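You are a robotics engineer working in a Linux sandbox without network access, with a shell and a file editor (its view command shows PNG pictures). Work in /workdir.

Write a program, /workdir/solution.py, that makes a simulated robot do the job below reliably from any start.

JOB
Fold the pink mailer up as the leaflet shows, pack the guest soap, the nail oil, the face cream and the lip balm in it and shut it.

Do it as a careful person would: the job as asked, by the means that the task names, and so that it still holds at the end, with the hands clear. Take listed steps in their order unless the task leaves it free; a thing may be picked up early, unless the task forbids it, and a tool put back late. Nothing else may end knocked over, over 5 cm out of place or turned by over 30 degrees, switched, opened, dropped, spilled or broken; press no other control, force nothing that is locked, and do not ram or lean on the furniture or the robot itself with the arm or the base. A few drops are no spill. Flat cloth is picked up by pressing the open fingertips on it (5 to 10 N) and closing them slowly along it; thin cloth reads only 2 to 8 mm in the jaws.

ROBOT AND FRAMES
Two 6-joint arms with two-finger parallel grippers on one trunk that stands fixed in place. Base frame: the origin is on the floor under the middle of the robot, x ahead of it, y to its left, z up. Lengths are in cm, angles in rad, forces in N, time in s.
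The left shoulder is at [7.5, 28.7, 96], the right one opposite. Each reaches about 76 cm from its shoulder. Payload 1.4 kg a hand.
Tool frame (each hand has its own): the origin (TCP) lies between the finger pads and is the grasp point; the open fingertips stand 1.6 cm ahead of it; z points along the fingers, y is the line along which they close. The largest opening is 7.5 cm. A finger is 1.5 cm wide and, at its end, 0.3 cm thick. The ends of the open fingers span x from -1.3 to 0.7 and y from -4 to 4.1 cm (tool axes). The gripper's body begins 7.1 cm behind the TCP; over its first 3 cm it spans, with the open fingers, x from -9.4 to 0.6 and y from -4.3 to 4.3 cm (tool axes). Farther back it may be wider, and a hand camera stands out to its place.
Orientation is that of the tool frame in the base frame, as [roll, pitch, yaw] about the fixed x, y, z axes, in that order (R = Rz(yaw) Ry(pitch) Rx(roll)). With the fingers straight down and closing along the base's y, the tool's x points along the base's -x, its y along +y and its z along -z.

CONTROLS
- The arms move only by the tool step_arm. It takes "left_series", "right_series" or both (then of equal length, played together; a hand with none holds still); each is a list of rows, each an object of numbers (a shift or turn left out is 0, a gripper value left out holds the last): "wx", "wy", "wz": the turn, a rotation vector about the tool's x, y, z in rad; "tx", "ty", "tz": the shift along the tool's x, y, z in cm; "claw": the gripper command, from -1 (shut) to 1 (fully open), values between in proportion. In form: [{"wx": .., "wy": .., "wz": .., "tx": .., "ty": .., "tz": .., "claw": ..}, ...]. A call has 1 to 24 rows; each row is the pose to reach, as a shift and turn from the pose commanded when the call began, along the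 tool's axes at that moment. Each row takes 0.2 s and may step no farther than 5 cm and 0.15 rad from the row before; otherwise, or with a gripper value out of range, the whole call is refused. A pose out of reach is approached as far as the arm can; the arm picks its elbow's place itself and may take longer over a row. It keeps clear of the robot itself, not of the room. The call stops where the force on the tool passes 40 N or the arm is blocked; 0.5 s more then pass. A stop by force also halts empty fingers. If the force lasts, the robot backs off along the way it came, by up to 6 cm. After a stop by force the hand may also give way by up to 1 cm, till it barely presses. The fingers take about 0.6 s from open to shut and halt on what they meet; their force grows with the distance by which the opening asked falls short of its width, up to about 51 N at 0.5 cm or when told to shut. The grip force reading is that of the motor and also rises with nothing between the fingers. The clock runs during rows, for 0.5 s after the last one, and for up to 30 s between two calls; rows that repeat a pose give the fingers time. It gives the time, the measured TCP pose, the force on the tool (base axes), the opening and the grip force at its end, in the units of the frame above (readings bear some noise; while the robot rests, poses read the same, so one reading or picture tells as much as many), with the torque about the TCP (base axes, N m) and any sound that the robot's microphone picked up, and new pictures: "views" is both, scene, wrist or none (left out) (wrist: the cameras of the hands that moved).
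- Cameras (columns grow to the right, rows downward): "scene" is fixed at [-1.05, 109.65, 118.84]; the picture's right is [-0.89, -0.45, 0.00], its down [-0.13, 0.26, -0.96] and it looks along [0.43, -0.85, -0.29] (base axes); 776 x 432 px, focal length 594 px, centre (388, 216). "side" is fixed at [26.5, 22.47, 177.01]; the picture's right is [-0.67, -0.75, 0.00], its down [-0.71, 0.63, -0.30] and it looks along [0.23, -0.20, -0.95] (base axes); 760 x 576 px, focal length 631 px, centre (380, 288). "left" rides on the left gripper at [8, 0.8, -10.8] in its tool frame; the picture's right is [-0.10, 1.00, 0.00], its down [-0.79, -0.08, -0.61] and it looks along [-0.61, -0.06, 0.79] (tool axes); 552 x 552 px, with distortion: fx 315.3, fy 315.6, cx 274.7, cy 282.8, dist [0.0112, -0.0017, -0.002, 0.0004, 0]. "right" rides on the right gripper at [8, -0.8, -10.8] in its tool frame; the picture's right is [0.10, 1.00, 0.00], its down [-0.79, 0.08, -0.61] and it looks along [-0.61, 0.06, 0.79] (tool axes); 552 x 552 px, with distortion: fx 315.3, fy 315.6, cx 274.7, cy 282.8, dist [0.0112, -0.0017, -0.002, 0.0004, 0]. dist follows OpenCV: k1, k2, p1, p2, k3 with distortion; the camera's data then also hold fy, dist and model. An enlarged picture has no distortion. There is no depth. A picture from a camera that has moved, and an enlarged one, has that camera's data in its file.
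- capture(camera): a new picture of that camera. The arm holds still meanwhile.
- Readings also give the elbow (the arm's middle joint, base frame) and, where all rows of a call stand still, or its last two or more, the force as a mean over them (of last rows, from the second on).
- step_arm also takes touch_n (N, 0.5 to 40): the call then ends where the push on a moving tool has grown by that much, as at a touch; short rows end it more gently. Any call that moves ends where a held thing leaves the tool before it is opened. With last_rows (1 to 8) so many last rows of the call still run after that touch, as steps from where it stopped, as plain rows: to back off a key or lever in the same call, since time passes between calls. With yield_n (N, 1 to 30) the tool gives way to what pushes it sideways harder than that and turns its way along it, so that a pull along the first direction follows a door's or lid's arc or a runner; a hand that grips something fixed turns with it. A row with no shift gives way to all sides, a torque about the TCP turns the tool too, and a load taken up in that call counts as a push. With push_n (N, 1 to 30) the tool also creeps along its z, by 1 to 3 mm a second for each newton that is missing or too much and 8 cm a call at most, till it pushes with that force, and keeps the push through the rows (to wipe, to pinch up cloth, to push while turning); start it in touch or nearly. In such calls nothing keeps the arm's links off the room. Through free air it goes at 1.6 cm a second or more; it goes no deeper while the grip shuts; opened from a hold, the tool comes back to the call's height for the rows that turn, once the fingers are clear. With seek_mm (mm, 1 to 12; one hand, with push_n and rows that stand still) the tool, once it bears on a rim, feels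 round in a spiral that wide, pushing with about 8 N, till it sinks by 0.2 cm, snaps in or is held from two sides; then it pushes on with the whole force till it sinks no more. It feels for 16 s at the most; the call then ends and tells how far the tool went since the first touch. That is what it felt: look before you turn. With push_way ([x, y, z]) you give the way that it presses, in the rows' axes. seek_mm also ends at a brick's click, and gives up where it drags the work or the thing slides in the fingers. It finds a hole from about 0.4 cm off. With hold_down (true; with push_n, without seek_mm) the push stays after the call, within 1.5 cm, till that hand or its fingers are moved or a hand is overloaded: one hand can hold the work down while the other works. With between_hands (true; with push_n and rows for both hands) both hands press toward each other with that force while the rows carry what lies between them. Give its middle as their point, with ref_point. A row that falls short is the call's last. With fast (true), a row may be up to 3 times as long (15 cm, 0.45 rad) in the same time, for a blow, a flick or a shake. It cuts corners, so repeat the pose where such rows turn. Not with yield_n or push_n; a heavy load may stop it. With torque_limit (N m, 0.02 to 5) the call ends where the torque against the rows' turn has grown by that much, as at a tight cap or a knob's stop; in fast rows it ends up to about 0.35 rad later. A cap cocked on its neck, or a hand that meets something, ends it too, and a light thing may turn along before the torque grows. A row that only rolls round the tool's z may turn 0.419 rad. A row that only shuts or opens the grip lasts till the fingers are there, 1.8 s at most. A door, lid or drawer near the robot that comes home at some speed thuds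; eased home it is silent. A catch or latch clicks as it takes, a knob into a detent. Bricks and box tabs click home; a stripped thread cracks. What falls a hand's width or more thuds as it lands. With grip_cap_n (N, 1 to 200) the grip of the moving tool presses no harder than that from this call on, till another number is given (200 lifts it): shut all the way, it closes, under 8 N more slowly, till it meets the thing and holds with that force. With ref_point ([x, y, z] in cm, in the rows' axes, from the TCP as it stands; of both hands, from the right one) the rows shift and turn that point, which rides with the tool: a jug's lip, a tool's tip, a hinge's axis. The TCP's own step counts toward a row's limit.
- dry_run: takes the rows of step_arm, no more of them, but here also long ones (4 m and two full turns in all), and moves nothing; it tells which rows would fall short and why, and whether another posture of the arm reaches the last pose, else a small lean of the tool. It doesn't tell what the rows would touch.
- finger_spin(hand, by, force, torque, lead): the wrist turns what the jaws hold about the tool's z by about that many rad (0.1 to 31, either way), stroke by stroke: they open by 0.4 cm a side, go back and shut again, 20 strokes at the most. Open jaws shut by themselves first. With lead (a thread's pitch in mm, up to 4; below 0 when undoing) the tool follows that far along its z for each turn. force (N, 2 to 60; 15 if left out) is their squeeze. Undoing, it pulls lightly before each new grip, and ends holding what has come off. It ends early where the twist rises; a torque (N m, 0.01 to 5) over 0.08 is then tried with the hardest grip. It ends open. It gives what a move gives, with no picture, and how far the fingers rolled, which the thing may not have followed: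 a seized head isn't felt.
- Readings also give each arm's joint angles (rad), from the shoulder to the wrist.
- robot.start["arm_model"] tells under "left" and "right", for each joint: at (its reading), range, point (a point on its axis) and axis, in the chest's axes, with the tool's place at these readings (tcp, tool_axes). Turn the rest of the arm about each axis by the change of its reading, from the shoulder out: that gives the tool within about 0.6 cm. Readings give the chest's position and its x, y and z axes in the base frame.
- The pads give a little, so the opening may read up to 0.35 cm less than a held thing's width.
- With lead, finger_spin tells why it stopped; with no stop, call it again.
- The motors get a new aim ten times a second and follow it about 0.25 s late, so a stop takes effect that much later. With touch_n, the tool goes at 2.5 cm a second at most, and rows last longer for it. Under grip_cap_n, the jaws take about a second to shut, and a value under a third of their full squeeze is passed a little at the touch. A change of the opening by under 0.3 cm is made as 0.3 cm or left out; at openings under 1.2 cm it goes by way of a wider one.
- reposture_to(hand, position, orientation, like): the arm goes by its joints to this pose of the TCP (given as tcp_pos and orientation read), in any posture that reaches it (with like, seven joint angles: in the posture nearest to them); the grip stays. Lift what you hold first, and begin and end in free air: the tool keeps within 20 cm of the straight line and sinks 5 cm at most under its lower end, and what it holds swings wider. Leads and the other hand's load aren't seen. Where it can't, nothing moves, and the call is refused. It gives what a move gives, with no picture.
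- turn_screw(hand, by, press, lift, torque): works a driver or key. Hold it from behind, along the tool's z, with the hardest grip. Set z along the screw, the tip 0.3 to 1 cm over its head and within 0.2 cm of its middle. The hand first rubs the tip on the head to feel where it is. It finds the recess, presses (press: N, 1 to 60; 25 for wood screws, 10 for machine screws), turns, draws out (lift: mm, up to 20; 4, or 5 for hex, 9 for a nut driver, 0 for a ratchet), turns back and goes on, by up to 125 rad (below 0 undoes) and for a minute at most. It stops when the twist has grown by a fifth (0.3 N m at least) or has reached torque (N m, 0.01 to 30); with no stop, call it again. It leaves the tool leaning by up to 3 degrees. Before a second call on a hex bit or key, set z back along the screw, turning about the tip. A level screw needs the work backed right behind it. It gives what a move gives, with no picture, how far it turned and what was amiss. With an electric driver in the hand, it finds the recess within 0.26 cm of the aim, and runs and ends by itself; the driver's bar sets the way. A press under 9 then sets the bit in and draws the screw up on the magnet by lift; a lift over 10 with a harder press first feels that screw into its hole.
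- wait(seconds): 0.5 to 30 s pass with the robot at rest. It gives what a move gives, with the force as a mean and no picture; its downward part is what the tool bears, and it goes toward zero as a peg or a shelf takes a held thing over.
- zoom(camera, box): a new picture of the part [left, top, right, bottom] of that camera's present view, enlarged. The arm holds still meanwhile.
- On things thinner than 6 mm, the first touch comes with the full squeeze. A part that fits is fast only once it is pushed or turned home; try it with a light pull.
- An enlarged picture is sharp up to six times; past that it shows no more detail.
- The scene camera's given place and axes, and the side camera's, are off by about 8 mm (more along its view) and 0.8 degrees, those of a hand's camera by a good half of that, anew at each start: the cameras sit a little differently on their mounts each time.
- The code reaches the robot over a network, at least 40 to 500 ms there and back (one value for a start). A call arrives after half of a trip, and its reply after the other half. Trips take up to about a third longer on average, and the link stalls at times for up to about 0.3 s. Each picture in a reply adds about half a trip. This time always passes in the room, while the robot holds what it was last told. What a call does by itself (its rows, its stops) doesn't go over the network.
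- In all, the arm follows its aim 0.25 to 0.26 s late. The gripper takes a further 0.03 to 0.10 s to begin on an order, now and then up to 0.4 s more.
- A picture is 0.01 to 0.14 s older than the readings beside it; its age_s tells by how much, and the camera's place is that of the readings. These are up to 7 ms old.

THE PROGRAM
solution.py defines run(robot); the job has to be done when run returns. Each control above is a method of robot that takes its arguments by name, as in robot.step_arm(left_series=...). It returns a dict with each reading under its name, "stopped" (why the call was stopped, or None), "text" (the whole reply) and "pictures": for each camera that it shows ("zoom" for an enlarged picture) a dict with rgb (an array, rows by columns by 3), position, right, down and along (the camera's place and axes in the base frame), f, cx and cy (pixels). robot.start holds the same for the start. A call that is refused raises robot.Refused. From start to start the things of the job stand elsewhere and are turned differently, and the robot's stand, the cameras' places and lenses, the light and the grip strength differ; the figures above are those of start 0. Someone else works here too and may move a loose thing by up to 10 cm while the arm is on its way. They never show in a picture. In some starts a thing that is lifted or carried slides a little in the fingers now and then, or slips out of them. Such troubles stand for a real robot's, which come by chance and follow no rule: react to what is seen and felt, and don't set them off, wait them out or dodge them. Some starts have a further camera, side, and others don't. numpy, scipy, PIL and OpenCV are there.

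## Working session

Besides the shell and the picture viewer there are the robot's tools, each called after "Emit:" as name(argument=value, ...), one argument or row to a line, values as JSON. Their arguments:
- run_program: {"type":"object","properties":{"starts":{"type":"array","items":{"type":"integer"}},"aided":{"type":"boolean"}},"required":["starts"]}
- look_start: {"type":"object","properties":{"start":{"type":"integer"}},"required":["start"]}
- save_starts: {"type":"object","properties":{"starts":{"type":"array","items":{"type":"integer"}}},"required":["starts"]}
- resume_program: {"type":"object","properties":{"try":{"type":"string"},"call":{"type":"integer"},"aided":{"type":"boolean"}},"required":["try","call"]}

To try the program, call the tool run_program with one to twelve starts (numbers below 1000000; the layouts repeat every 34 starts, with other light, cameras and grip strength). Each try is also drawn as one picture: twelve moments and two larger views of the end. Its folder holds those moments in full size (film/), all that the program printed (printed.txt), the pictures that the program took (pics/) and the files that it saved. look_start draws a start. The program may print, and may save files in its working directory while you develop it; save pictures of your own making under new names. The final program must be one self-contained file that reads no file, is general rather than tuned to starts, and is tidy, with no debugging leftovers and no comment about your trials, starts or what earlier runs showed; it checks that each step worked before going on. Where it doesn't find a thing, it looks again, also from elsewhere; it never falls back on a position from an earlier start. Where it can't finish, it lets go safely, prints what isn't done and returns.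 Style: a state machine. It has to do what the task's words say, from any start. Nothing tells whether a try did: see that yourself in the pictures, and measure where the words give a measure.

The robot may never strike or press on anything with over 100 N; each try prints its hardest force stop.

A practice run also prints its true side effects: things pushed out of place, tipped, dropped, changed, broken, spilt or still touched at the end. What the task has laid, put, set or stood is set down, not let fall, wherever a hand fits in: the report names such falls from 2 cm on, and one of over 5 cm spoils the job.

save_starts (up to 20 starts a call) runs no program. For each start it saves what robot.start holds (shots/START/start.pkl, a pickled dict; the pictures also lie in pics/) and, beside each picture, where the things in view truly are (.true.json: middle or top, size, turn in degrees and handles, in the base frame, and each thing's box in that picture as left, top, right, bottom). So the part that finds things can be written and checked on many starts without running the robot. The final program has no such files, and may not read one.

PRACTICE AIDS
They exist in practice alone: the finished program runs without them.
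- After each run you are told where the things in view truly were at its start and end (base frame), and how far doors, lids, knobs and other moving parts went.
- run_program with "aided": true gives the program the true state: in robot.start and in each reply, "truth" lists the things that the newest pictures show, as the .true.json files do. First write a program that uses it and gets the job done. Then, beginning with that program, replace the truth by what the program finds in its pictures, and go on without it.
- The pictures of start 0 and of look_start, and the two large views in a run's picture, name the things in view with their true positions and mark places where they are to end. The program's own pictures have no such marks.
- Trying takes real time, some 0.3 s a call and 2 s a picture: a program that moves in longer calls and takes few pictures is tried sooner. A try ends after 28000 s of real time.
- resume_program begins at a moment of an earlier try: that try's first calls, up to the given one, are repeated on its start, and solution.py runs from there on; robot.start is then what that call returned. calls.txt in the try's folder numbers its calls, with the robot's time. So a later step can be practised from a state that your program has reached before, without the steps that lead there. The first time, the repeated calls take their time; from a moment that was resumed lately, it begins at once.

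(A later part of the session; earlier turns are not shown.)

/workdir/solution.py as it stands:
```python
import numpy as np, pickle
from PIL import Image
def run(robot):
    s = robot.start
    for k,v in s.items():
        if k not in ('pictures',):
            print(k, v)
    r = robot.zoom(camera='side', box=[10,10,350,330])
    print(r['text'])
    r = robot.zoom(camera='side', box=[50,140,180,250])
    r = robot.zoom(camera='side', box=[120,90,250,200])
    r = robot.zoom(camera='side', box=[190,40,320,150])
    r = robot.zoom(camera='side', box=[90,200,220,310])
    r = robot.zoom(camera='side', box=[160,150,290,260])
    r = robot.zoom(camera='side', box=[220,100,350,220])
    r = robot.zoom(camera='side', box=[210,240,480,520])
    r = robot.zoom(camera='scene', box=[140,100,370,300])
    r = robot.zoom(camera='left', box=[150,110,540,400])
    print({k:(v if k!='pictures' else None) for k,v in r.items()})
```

```bash
cd /workdir; python3 -c "
from PIL import Image, ImageDraw
for name,rng in (('a',range(1,10)),('b',range(10,19))):
  W=Image.new('RGB',(600*3,450*3))
  for k,s in enumerate(rng):
    i=Image.open(f'shots/{s}/pics/000_side.png'); print(s,i.size, Image.open(f'shots/{s}/pics/000_scene.png').size)
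    i=i.resize((600,450)); ImageDraw.Draw(i).text((5,5),str(s),fill='red')
    W.paste(i,((k%3)*600,(k//3)*450))
  W.save(f'pics/sides_{name}.png')
"; ls shots/2[0-2]/pics; for s in 1 2 3 4 5 6 7 8; do cat shots/$s/pics/000_scene.json; echo; cat shots/$s/pics/000_side.json; echo; cat shots/$s/pics/000_left.json; echo; done
```

```text
1 (760, 576) (776, 432)
2 (760, 576) (776, 432)
3 (760, 576) (776, 432)
4 (760, 576) (776, 432)
5 (760, 576) (776, 432)
6 (760, 576) (776, 432)
7 (760, 576) (776, 432)
8 (760, 576) (776, 432)
9 (760, 576) (776, 432)
10 (760, 576) (776, 432)
11 (760, 576) (776, 432)
12 (760, 576) (776, 432)
13 (760, 576) (776, 432)
14 (760, 576) (776, 432)
15 (760, 576) (776, 432)
16 (760, 576) (776, 432)
17 (760, 576) (776, 432)
18 (760, 576) (776, 432)
shots/20/pics:
000_left.json
000_left.png
000_left.true.json
000_right.json
000_right.png
000_right.true.json
000_scene.json
000_scene.png
000_scene.true.json
000_side.json
000_side.png
000_side.true.json

shots/21/pics:
000_left.json
000_left.png
000_left.true.json
000_right.json
000_right.png
000_right.true.json
000_scene.json
000_scene.png
000_scene.true.json
000_side.json
000_side.png
000_side.true.json

shots/22/pics:
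000_left.json
000_left.png
000_left.true.json
000_right.json
000_right.png
000_right.true.json
000_scene.json
000_scene.png
000_scene.true.json
000_side.json
000_side.png
000_side.true.json
{"position": [-2.41, 83.69, 107.49], "right": [-0.8865, -0.4627, 0.0], "down": [-0.1184, 0.2268, -0.9667], "along": [0.4473, -0.857, -0.2558], "f": 593.5, "cx": 388.0, "cy": 216.0, "age_s": 0.102}
{"position": [43.77, 22.97, 179.38], "right": [-1.0, 0.0097, 0.0], "down": [0.0094, 0.9697, -0.244], "along": [-0.0024, -0.244, -0.9698], "f": 525.6, "cx": 380.0, "cy": 288.0, "age_s": 0.084}
{"position": [27.79, 17.38, 106.16], "right": [0.1001, 0.9948, 0.017], "down": [0.7895, -0.0899, 0.6072], "along": [0.6056, -0.0473, -0.7944], "f": 315.3, "cx": 274.7, "cy": 282.8, "fy": 315.6, "dist": [0.0112, -0.0017, -0.002, 0.0004, 0], "model": "radial", "age_s": 0.022}
{"position": [14.35, 91.34, 110.84], "right": [-0.9019, -0.4319, 0.0], "down": [-0.1405, 0.2934, -0.9456], "along": [0.4084, -0.8529, -0.3252], "f": 550.3, "cx": 388.0, "cy": 216.0, "age_s": 0.102}
{"position": [27.14, 28.99, 182.55], "right": [-0.7036, -0.7106, 0.0], "down": [-0.6849, 0.6782, -0.2663], "along": [0.1893, -0.1874, -0.9639], "f": 666.6, "cx": 380.0, "cy": 288.0, "age_s": 0.101}
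{"position": [23.21, 12.41, 108.9], "right": [0.1046, 0.9944, -0.0143], "down": [0.7861, -0.0738, 0.6137], "along": [0.6091, -0.0754, -0.7894], "f": 315.3, "cx": 274.7, "cy": 282.8, "fy": 315.6, "dist": [0.0112, -0.0017, -0.002, 0.0004, 0], "model": "radial", "age_s": 0.11}
{"position": [25.36, 89.35, 116.56], "right": [-0.9439, -0.3303, 0.0], "down": [-0.1347, 0.385, -0.913], "along": [0.3016, -0.8618, -0.4079], "f": 519.8, "cx": 388.0, "cy": 216.0, "age_s": 0.033}
{"position": [32.23, 30.31, 180.9], "right": [-0.6417, -0.7669, 0.0], "down": [-0.7371, 0.6168, -0.2762], "along": [0.2118, -0.1772, -0.9611], "f": 672.6, "cx": 380.0, "cy": 288.0, "age_s": 0.039}
{"position": [22.98, 13.18, 106.08], "right": [0.1021, 0.9946, -0.0153], "down": [0.7828, -0.0709, 0.6182], "along": [0.6138, -0.075, -0.7859], "f": 315.3, "cx": 274.7, "cy": 282.8, "fy": 315.6, "dist": [0.0112, -0.0017, -0.002, 0.0004, 0], "model": "radial", "age_s": 0.046}
{"position": [26.99, 113.74, 125.99], "right": [-0.981, -0.1942, 0.0], "down": [-0.0687, 0.3467, -0.9355], "along": [0.1817, -0.9176, -0.3534], "f": 593.5, "cx": 388.0, "cy": 216.0, "age_s": 0.054}
{"position": [36.31, 14.49, 174.33], "right": [-0.7195, -0.6945, 0.0], "down": [-0.6794, 0.7039, -0.2075], "along": [0.1441, -0.1493, -0.9782], "f": 633.7, "cx": 380.0, "cy": 288.0, "age_s": 0.026}
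{"position": [23.85, 11.16, 105.99], "right": [0.1016, 0.9946, -0.0193], "down": [0.7831, -0.068, 0.6181], "along": [0.6136, -0.0779, -0.7858], "f": 315.3, "cx": 274.7, "cy": 282.8, "fy": 315.6, "dist": [0.0112, -0.0017, -0.002, 0.0004, 0], "model": "radial", "age_s": 0.049}
{"position": [-7.33, -110.79, 121.91], "right": [0.8886, -0.4586, 0.0], "down": [-0.1277, -0.2475, -0.9604], "along": [0.4405, 0.8535, -0.2785], "f": 593.5, "cx": 388.0, "cy": 216.0, "age_s": 0.026}
{"position": [31.38, 14.46, 178.1], "right": [-0.8236, -0.5672, 0.0], "down": [-0.5595, 0.8124, -0.1643], "along": [0.0932, -0.1353, -0.9864], "f": 602.5, "cx": 380.0, "cy": 288.0, "age_s": 0.024}
{"position": [19.07, 4.73, 106.1], "right": [0.1022, 0.9948, -0.002], "down": [0.778, -0.0786, 0.6233], "along": [0.6199, -0.0652, -0.7819], "f": 315.3, "cx": 274.7, "cy": 282.8, "fy": 315.6, "dist": [0.0112, -0.0017, -0.002, 0.0004, 0], "model": "radial", "age_s": 0.046}
{"position": [19.32, 74.7, 126.93], "right": [-0.9291, -0.3698, 0.0], "down": [-0.2019, 0.5072, -0.8378], "along": [0.3098, -0.7784, -0.5459], "f": 492.4, "cx": 388.0, "cy": 216.0, "age_s": 0.063}
{"position": [48.51, 0.49, 187.15], "right": [-0.585, 0.811, 0.0], "down": [0.8019, 0.5784, -0.1501], "along": [-0.1217, -0.0878, -0.9887], "f": 597.2, "cx": 380.0, "cy": 288.0, "age_s": 0.073}
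{"position": [19.2, 3.36, 106.06], "right": [0.1048, 0.9945, -0.0014], "down": [0.7774, -0.081, 0.6238], "along": [0.6202, -0.0664, -0.7816], "f": 315.3, "cx": 274.7, "cy": 282.8, "fy": 315.6, "dist": [0.0112, -0.0017, -0.002, 0.0004, 0], "model": "radial", "age_s": 0.027}
{"position": [21.19, 74.7, 120.25], "right": [-0.9234, -0.3838, 0.0], "down": [-0.1755, 0.4223, -0.8893], "along": [0.3413, -0.8212, -0.4573], "f": 504.7, "cx": 388.0, "cy": 216.0, "age_s": 0.117}
{"position": [31.19, 23.49, 177.62], "right": [-0.8654, -0.5011, 0.0], "down": [-0.4825, 0.8333, -0.2699], "along": [0.1353, -0.2336, -0.9629], "f": 644.9, "cx": 380.0, "cy": 288.0, "age_s": 0.121}
{"position": [19.04, 5.01, 106.07], "right": [0.1057, 0.9943, -0.0038], "down": [0.7767, -0.0802, 0.6248], "along": [0.621, -0.0691, -0.7807], "f": 315.3, "cx": 274.7, "cy": 282.8, "fy": 315.6, "dist": [0.0112, -0.0017, -0.002, 0.0004, 0], "model": "radial", "age_s": 0.119}
{"position": [23.06, 83.41, 130.67], "right": [-0.93, -0.3677, 0.0], "down": [-0.1962, 0.4962, -0.8458], "along": [0.3109, -0.7865, -0.5336], "f": 517.9, "cx": 388.0, "cy": 216.0, "age_s": 0.088}
{"position": [26.63, 27.75, 181.69], "right": [-0.7539, -0.6569, 0.0], "down": [-0.6284, 0.7212, -0.2916], "along": [0.1916, -0.2199, -0.9565], "f": 744.1, "cx": 380.0, "cy": 288.0, "age_s": 0.055}
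{"position": [23.34, 12.09, 109.85], "right": [0.1003, 0.9949, -0.014], "down": [0.7865, -0.0706, 0.6137], "along": [0.6095, -0.0725, -0.7895], "f": 315.3, "cx": 274.7, "cy": 282.8, "fy": 315.6, "dist": [0.0112, -0.0017, -0.002, 0.0004, 0], "model": "radial", "age_s": 0.045}
```

View /workdir/pics/sides_a.png

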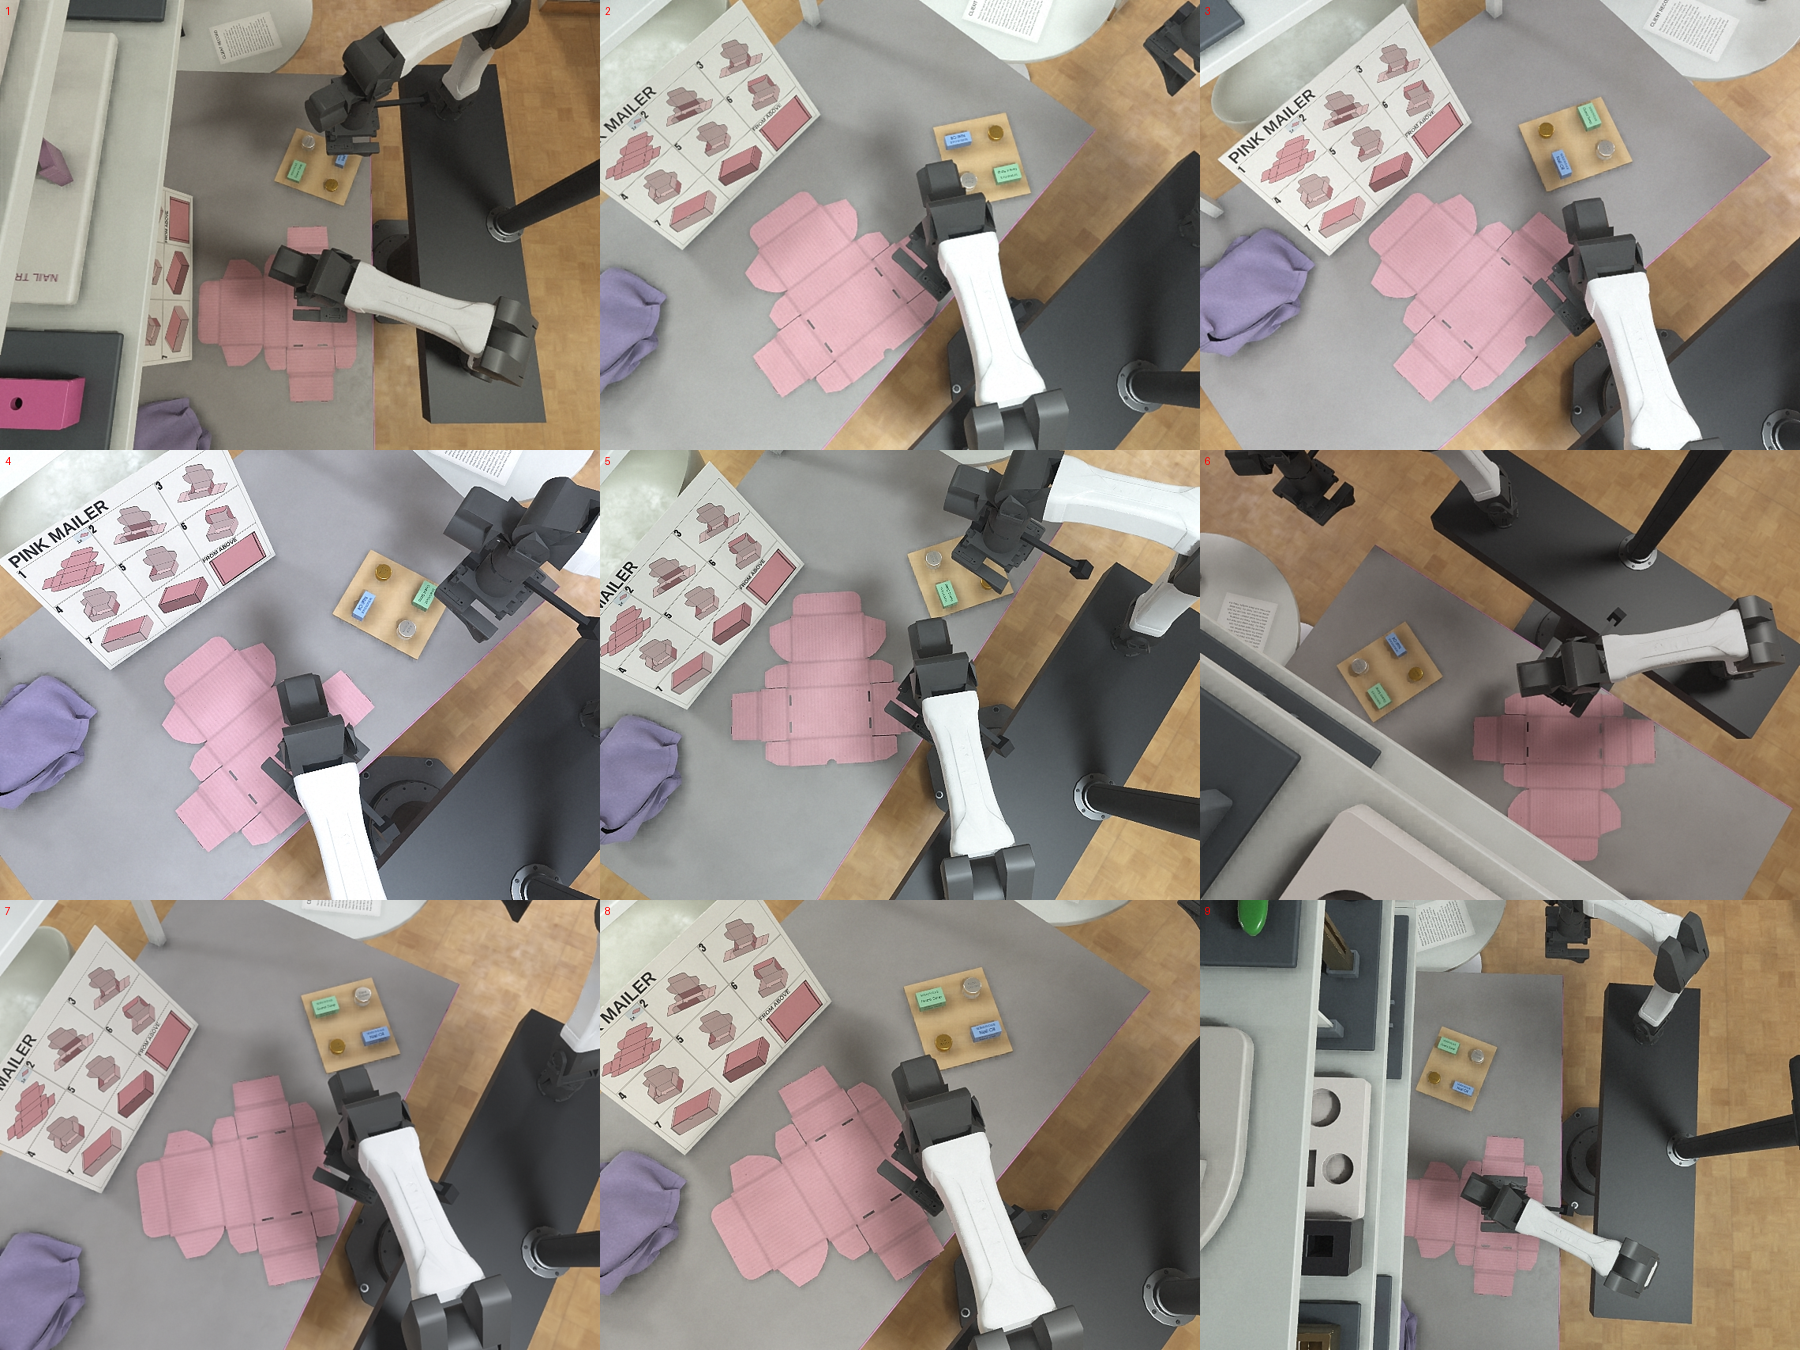

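View /workdir/pics/sides_b.png

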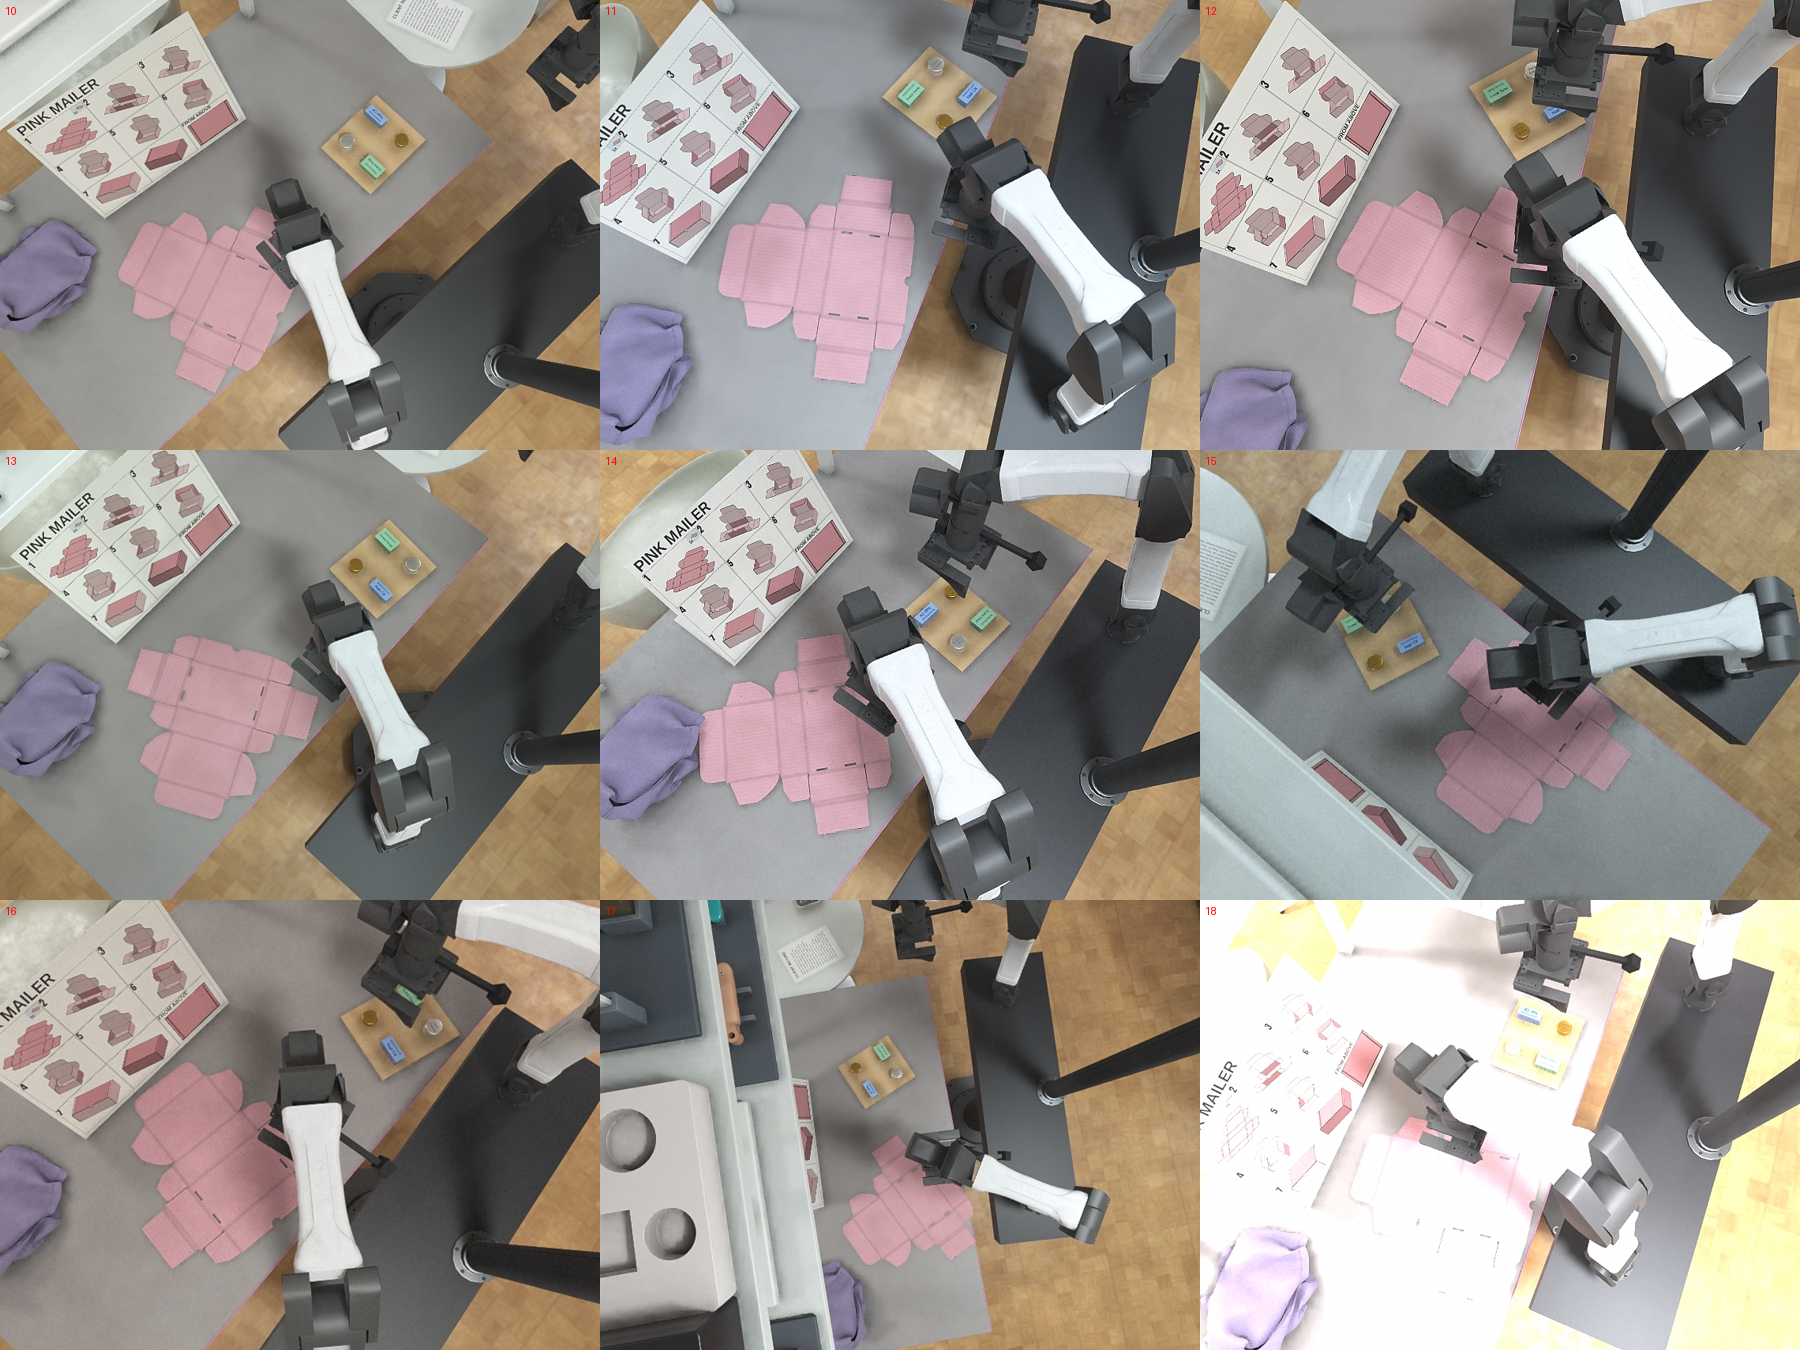

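```bash
mkdir -p /workdir/dev && cd /workdir && mv tool_starts.py dev/
cat > dev/base.py <<'EOF'
import numpy as np, pickle, time
from scipy.spatial.transform import Rotation as Rot
np.set_printoptions(precision=2, suppress=True, linewidth=200)

def rot(axis, a):
    axis = np.asarray(axis, float)
    return Rot.from_rotvec(axis / np.linalg.norm(axis) * a).as_matrix()
def rpy(R): return Rot.from_matrix(R).as_euler('xyz')
def from_rpy(e): return Rot.from_euler('xyz', e).as_matrix()
def rvec(R): return Rot.from_matrix(R).as_rotvec()
DOWN = np.diag([-1., 1., -1.])
def down(yaw=0.): return rot([0,0,1], yaw) @ DOWN

class Dev:
    def __init__(s, robot):
        s.robot = robot; s.last = robot.start
        s.cmd = {h: s.meas(h) for h in ('left', 'right')}
        s.claw = {h: s.last[h+'_opening']/3.75-1 for h in ('left', 'right')}
        s.log = []
    def meas(s, h): return np.array(s.last[h+'_tcp_pos'], float), from_rpy(s.last[h+'_orientation'])
    def note(s, r, tag=''):
        s.last = r
        return r
    def rows(s, h, poses):
        p0, R0 = s.cmd[h]; out = []
        for p, R, c in poses:
            t = R0.T @ (p - p0); w = rvec(R0.T @ R)
            out.append(dict(tx=t[0], ty=t[1], tz=t[2], wx=w[0], wy=w[1], wz=w[2], claw=c))
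        return [{k: float(v) for k, v in r.items()} for r in out]
    def play(s, paths, **kw):
        n = max(len(v) for v in paths.values())
        paths = {h: list(v) + [v[-1]]*(n-len(v)) for h, v in paths.items()}
        for i in range(0, n, 24):
            a = {h+'_series': s.rows(h, v[i:i+24]) for h, v in paths.items()}
            r = s.note(s.robot.step_arm(**a, **kw))
            for h, v in paths.items():
                e = v[i:i+24][-1]; s.cmd[h] = (e[0], e[1]); s.claw[h] = e[2]
            if r['stopped']:
                print('STOPPED', r['stopped']); break
        return r
    def line(s, h, p, R=None, claw=None, step=3., turn=0.12, start=None):
        p0, R0, c0 = start if start else (*s.cmd[h], s.claw[h])
        R = R0 if R is None else R; p = p0 if p is None else np.array(p, float); claw = c0 if claw is None else claw
        w = rvec(R0.T @ R)
        n = int(max(1, np.ceil(np.linalg.norm(p-p0)/step), np.ceil(np.linalg.norm(w)/turn)))
        return [(p0+(p-p0)*k/n, R0 @ Rot.from_rotvec(w*k/n).as_matrix(), claw) for k in range(1, n+1)]
    def go(s, h, p, R=None, claw=None, step=3., **kw):
        r = s.play({h: s.line(h, p, R, claw, step)}, **kw); s.show(h); return r
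    def show(s, h):
        p, R = s.meas(h); c = s.cmd[h]
        print(f"t={s.last['time_s']} {h} cmd {c[0]} err {p-c[0]} rot {np.degrees(rvec(R@c[1].T))} F {s.last[h+'_wrist_force']} open {s.last[h+'_opening']} q {s.last[h+'_joint angles']}")
    def angles(s, r=None):
        r = r or s.last
        if 'truth' not in r: return
        print('   ', {t['name'].replace('pink mailer ', ''): t['now'] for t in r['truth'] if 'now' in t}, [(t['centre'], t['yaw'], t['tilt']) for t in r['truth'] if t['name']=='pink mailer'])
EOF
cat > dev/e1.py <<'EOF'
def run(robot):
    d = Dev(robot)
    out = {}
    r = d.go('left', [20, 58, 100], down(0.8), -1)
    print(r['text'])
    r = robot.capture(camera='side'); out['side']=r
    print([t for t in r['truth'] if 'moves' in t])
    for k, b in enumerate([[215,240,375,361],[330,270,490,391],[215,330,375,451],[330,350,490,471],[240,410,400,531]]):
        out[f'z{k}'] = robot.zoom(camera='side', box=b)
    out['zall'] = robot.zoom(camera='side', box=[160,240,540,528])
    out['lclosed'] = robot.capture(camera='left')
    d.go('left', [25, 55, 95], down(0.0), -1)
    out['g0'] = robot.capture(camera='scene')
    d.go('left', [25, 55, 95], down(1.57), 1)
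    out['g1'] = robot.capture(camera='scene')
    pickle.dump(out, open('e1.pkl','wb'))
EOF
cat dev/base.py dev/e1.py > solution.py
```

```text
(no output)
```

Emit:
run_program(
  starts=[0],
  aided=true,
)

```text
start 0: the program ran to its end; ended at 11 s after 13 calls; force stops 0; side effects: none; picture: runs/004_start0/film.png
truly, at the start (base frame, cm): pink mailer middle [38.8, 15.2, 74.1], turned -89.0 degrees; guest soap middle [48.0, -21.3, 75.6], turned 52.0 degrees; pink mailer inside top [39.2, 15.3, 74.3], turned -89.0 degrees; nail oil middle [61.1, -20.9, 75.8], turned 52.0 degrees; face cream middle [53.5, -14.5, 75.9], turned 52.0 degrees; lip balm middle [55.7, -27.7, 75.4], turned 52.0 degrees; pink mailer right front ear middle [30.6, 3.6, 74.1], turned to -0.0 degrees (shut 90.0, open 0.0); pink mailer front wall middle [30.3, 15.1, 74.1], turned to 0.0 degrees (shut 90.0, open 0.0); pink mailer right outer wall middle [39.0, 3.0, 74.1], turned to -0.0 degrees (shut 90.0, open 0.0); pink mailer right wall top middle [39.1, -0.2, 74.1], turned to 0.0 degrees (shut 90.0, open 0.0); pink mailer right inner wall middle [39.2, -3.4, 74.1], turned to 0.0 degrees (shut 90.0, open 0.0); pink mailer left front ear middle [30.2, 26.6, 74.1], turned to -0.0 degrees (shut 90.0, open 0.0); pink mailer right back ear middle [47.4, 3.9, 74.1], turned to 0.0 degrees (shut 90.0, open 0.0); pink mailer back wall middle [47.4, 15.4, 74.1], turned to -0.0 degrees (shut 90.0, open 0.0); pink mailer left outer wall middle [38.6, 27.5, 74.1], turned to -0.0 degrees (shut 90.0, open 0.0); pink mailer left wall top middle [38.5, 30.7, 74.1], turned to 0.0 degrees (shut 90.0, open 0.0)
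truly, at the end (base frame, cm): pink mailer middle [38.8, 15.2, 74.1], turned -89.0 degrees; guest soap middle [48.0, -21.3, 75.6], turned 52.0 degrees; pink mailer inside top [39.2, 15.3, 74.3], turned -89.0 degrees; nail oil middle [61.1, -20.9, 75.8], turned 52.0 degrees; face cream middle [53.5, -14.5, 75.9], turned 52.0 degrees; lip balm middle [55.7, -27.7, 75.4], turned 52.0 degrees; pink mailer left inner wall middle [38.5, 33.9, 74.1], turned to 0.0 degrees (shut 90.0, open 0.0); pink mailer left wall top middle [38.5, 30.7, 74.1], turned to 0.0 degrees (shut 90.0, open 0.0); pink mailer left front ear middle [30.2, 26.6, 74.1], turned to -0.0 degrees (shut 90.0, open 0.0); pink mailer left outer wall middle [38.6, 27.5, 74.1], turned to -0.0 degrees (shut 90.0, open 0.0); pink mailer left back ear middle [47.0, 26.9, 74.1], turned to 0.0 degrees (shut 90.0, open 0.0)
truly, parts that move: pink mailer right front ear turns from 90 (shut) to 0 (open) degrees: -0 at the start, -0 to -0 on the way, -0 at the end; pink mailer front wall turns from 90 (shut) to 0 (open) degrees: 0 at the start, 0 to 0 on the way, 0 at the end; pink mailer right outer wall turns from 90 (shut) to 0 (open) degrees: -0 at the start, -0 to -0 on the way, -0 at the end; pink mailer right wall top turns from 90 (shut) to 0 (open) degrees: 0 at the start, 0 to 0 on the way, 0 at the end; pink mailer right inner wall turns from 90 (shut) to 0 (open) degrees: 0 at the start, 0 to 0 on the way, 0 at the end; pink mailer left front ear turns from 90 (shut) to 0 (open) degrees: -0 at the start, -0 to -0 on the way, -0 at the end; pink mailer right back ear turns from 90 (shut) to 0 (open) degrees: 0 at the start, 0 to 0 on the way, 0 at the end; pink mailer back wall turns from 90 (shut) to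 0 (open) degrees: -0 at the start, -0 to -0 on the way, -0 at the end
t=4.0 left cmd [ 20.  58. 100.] err [ 0.21 -0.14 -0.05] rot [ 0.35 -0.21 -0.02] F [-2.2, -2.9, -2.1] open 0.0 q [-1.063, 0.319, 0.0, 1.375, 1.44, 1.571, -0.264]
time_s: 4.0
left_tcp_pos: [20.21, 57.86, 99.95]
left_orientation: [3.14, 0.007, -2.342]
left_wrist_force: [-2.2, -2.9, -2.1]
left_torque: [0.04, -0.04, 0.01]
left_opening: 0.0
left_finger_force: 36.6
left_joint angles: [-1.063, 0.319, 0.0, 1.375, 1.44, 1.571, -0.264]
left_elbow: [11.01, 39.01, 121.09]
right_tcp_pos: [24.33, -48.52, 98.65]
right_orientation: [-3.129, -0.003, 3.137]
right_wrist_force: [0.1, 0.4, 0.4]
right_torque: [-0.01, 0.01, -0.04]
right_opening: 7.5
right_finger_force: 0.0
right_joint angles: [-0.677, 0.075, 0.0, 1.723, 1.339, 1.583, -0.674]
right_elbow: [9.11, -32.48, 122.3]
left joints allow a turn about the tool's z of: [1.745, -2.443]
chest position: [-0.02, 0.0, 96.0]
chest axes: [[1.0, 0.0, 0.0], [0.0, 1.0, 0.0], [0.0, 0.0, 1.0]]
[{'name': 'pink mailer left inner wall', 'centre': [38.5, 33.9, 74.1], 'handles': [[38.4, 36.0, 74.1]], 'moves': 'turns', 'axis': [1.0, 0.02, 0.0], 'pivot': [38.5, 31.1, 74.1], 'now': 0.0, 'shut_open': [90.0, 0.0]}, {'name': 'pink mailer left wall top', 'centre': [38.5, 30.7, 74.1], 'moves': 'turns', 'axis': [1.0, 0.02, 0.0], 'pivot': [38.5, 30.4, 74.1], 'now': 0.0, 'shut_open': [90.0, 0.0]}, {'name': 'pink mailer left front ear', 'centre': [30.2, 26.6, 74.1], 'handles': [[30.5, 28.5, 74.1]], 'moves': 'turns', 'axis': [1.0, 0.02, 0.0], 'pivot': [30.0, 24.1, 74.1], 'now': -0.0, 'shut_open': [90.0, 0.0]}, {'name': 'pink mailer left outer wall', 'centre': [38.6, 27.5, 74.1], 'moves': 'turns', 'axis': [1.0, 0.02, 0.0], 'pivot': [38.6, 24.6, 74.1], 'now': -0.0, 'shut_open': [90.0, 0.0]}]
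t=7.2 left cmd [25. 55. 95.] err [-0.33  0.13 -0.23] rot [-0.72  0.51  0.72] F [1.5, 0.8, -0.1] open 0.0 q [-0.831, 0.284, 0.0, 1.628, 1.243, 1.569, -0.819]
t=10.7 left cmd [25. 55. 95.] err [ 0.14 -0.12 -0.38] rot [-0.69  0.27 -0.83] F [2.2, 2.6, 0.3] open 7.5 q [-0.991, 0.318, 0.0, 1.592, 1.244, 1.567, 0.564]
```

```bash
cd /workdir; ls runs/004_start0 runs/004_start0/pics; cat > dev/cam.py <<'EOF'
import numpy as np, cv2
def cam_R(c): return np.array([c['right'], c['down'], c['along']], float)
def project(c, P):
    P = np.asarray(P, float); sh = P.shape[:-1]
    Q = (P.reshape(-1,3) - np.array(c['position'])) @ cam_R(c).T
    x, y = Q[:,0]/Q[:,2], Q[:,1]/Q[:,2]
    if 'dist' in c:
        k1,k2,p1,p2,k3 = c['dist']; r2 = x*x+y*y; g = 1+k1*r2+k2*r2**2+k3*r2**3
        x, y = x*g+2*p1*x*y+p2*(r2+2*x*x), y*g+p1*(r2+2*y*y)+2*p2*x*y
    return np.stack([c['f']*x+c['cx'], c.get('fy',c['f'])*y+c['cy']], -1).reshape(*sh,2)
def rectify(c, origin, yaw, ur, vr, z, ppc):
    u = np.arange(ur[0], ur[1], 1/ppc); v = np.arange(vr[0], vr[1], 1/ppc)
    U, V = np.meshgrid(u, v, indexing='ij')
    P = np.stack([origin[0]+np.cos(yaw)*U-np.sin(yaw)*V, origin[1]+np.sin(yaw)*U+np.cos(yaw)*V, z+0*U], -1)
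    px = project(c, P).astype(np.float32)
    return cv2.remap(c['rgb'], px[...,0]-0.5, px[...,1]-0.5, cv2.INTER_CUBIC)
EOF
cat > /tmp/a.py <<'EOF'
import sys; sys.path.insert(0,'dev')
from cam import *; import pickle
from PIL import Image
o=pickle.load(open('runs/004_start0/e1.pkl','rb'))
c=o['zall']['pictures']['zoom']; print({k:v for k,v in c.items() if k!='rgb'})
im=rectify(c,[38.8,15.2],np.radians(1.1),(-14,30),(-24,24),74.25,30)
Image.fromarray(im).save('pics/rect.png')
EOF
python3 /tmp/a.py
```

```text
runs/004_start0:
calls.txt
e1.pkl
film
film.png
pics
printed.txt
solution.py

runs/004_start0/pics:
000_left.json
000_left.png
000_right.json
000_right.png
000_scene.json
000_scene.png
000_side.json
000_side.png
002_side.json
002_side.png
003_zoom.json
003_zoom.png
004_zoom.json
004_zoom.png
005_zoom.json
005_zoom.png
006_zoom.json
006_zoom.png
007_zoom.json
007_zoom.png
008_zoom.json
008_zoom.png
009_left.json
009_left.png
012_scene.json
012_scene.png
014_scene.json
014_scene.png
{'position': array([ 26.5 ,  22.47, 177.01]), 'right': array([-0.6655, -0.7464,  0.    ]), 'down': array([-0.7115,  0.6344, -0.3023]), 'along': array([ 0.2256, -0.2012, -0.9532]), 'f': 1262.0, 'cx': 440.0, 'cy': 96.0, 'age_s': 0.134}
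```

View /workdir/pics/rect.png

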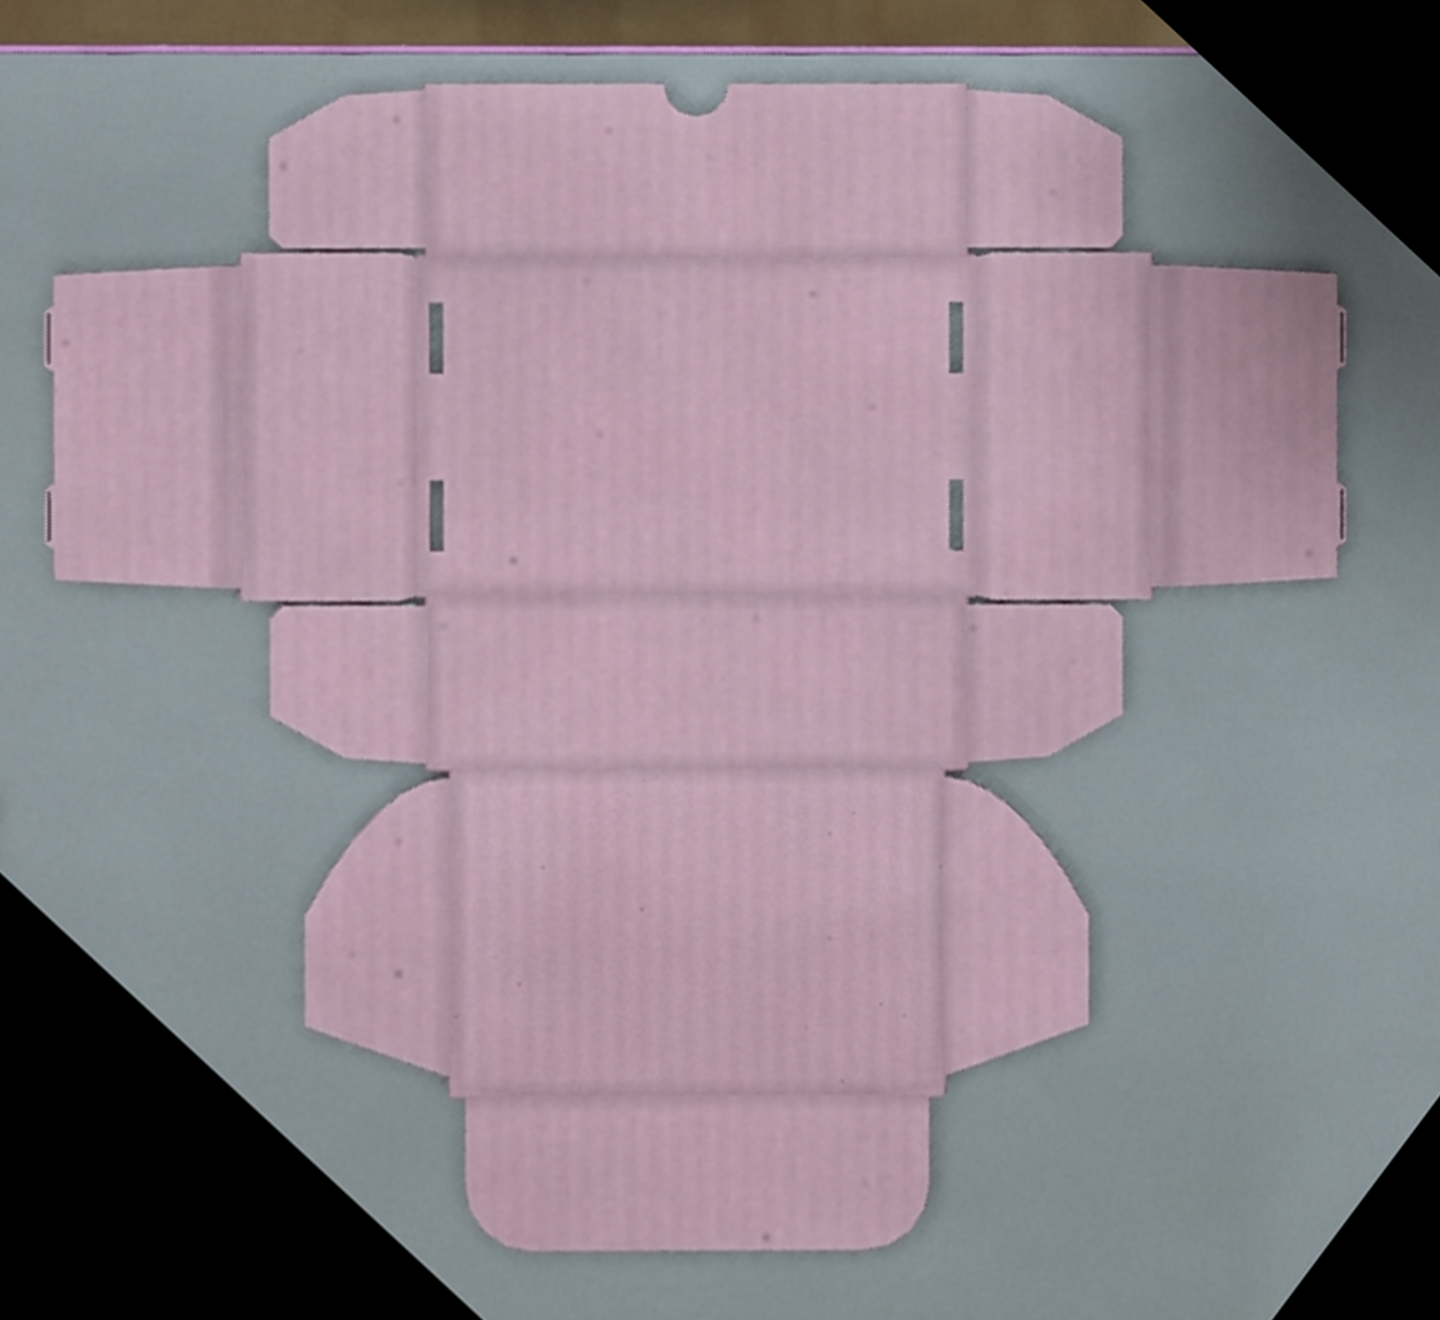

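View /workdir/runs/004_start0/film.png

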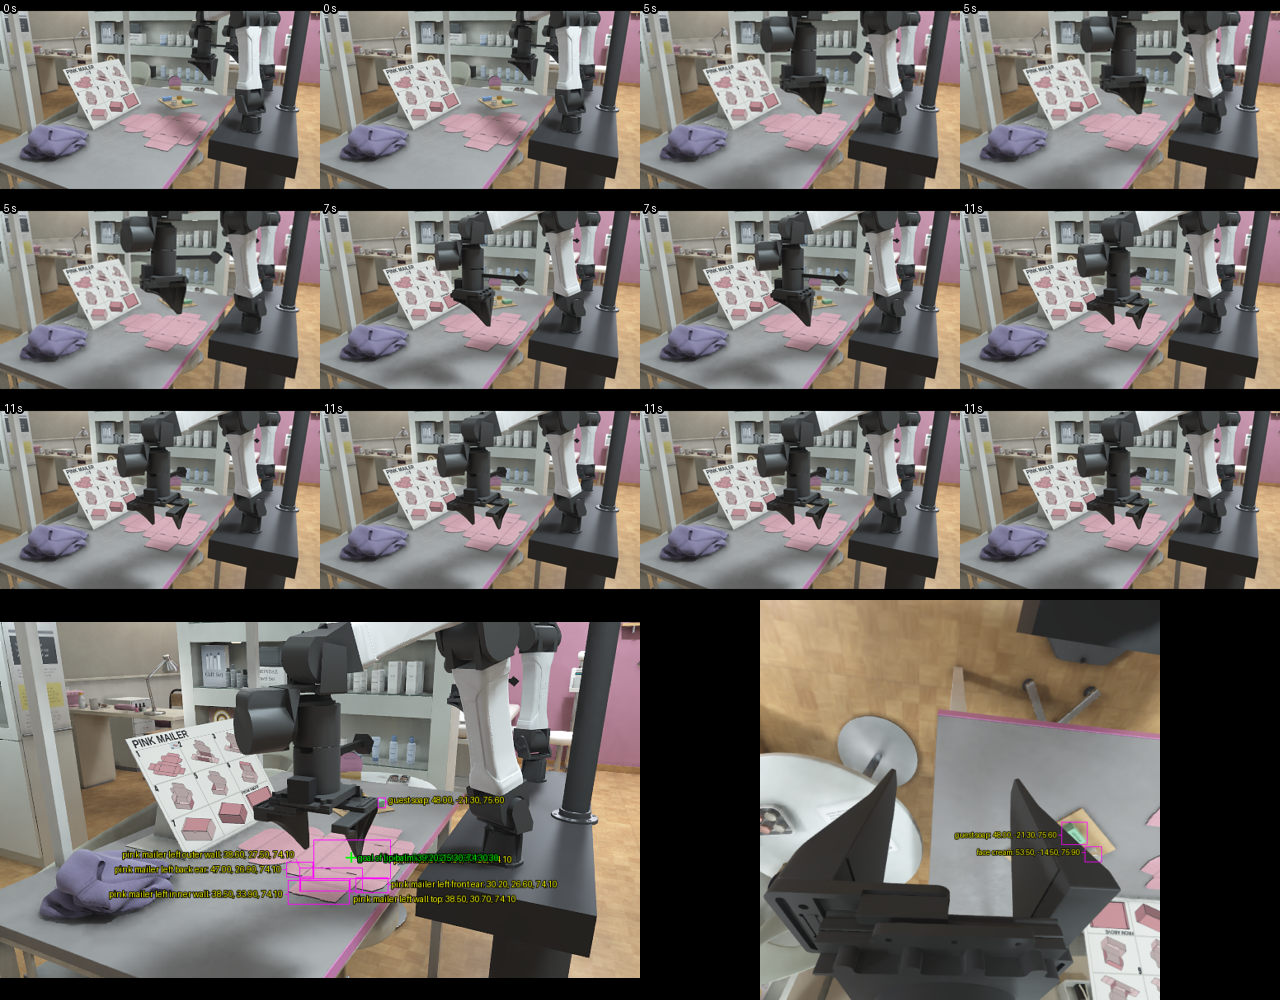

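```bash
cd /workdir
cat >> dev/base.py <<'EOF'
    def look(s, cam, P, size):
        """zoom of a fixed camera on point P; size = width in cm"""
        c = s.robot.start['pictures'][cam] if cam in s.robot.start['pictures'] else s.fixed(cam)
        Q = np.array([c['right'], c['down'], c['along']]) @ (np.array(P) - c['position'])
        x, y = c['f']*Q[0]/Q[2]+c['cx'], c['f']*Q[1]/Q[2]+c['cy']; H, W = c['rgb'].shape[:2]
        w = c['f']*size/Q[2]/2; hh = w*H/W
        x = min(max(x, w), W-w); y = min(max(y, hh), H-hh)
        return s.robot.zoom(camera=cam, box=[int(x-w), int(y-hh), int(x+w), int(y+hh)])
    def fixed(s, cam):
        if not hasattr(s, '_f'): s._f = {}
        if cam not in s._f: s._f[cam] = s.robot.capture(camera=cam)['pictures'][cam]
        return s._f[cam]
EOF
cat > dev/e2.py <<'EOF'
def run(robot):
    d = Dev(robot)
    out = {}
    C = np.array(robot.start['pictures']['scene']['position'])
    P = np.array([28,45,105.])
    v = P-C; a = np.arctan2(v[1], v[0])+np.pi/2
    k=0
    for yaw, claw in ((a,-1),(a,1),(a+np.pi/2,1),(a+np.pi/2,-1),(a-np.pi/2,0)):
        d.go('left', P, down(yaw), claw)
        robot.wait(seconds=1)
        out[k] = (d.look('scene', P+[0,0,9], 55), d.look('scene', P+[0,0,3], 22), robot.capture(camera='left'), d.last); k+=1
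    pickle.dump(out, open('e2.pkl','wb'))
EOF
cat dev/base.py dev/e2.py > solution.py
```

```text
(no output)
```

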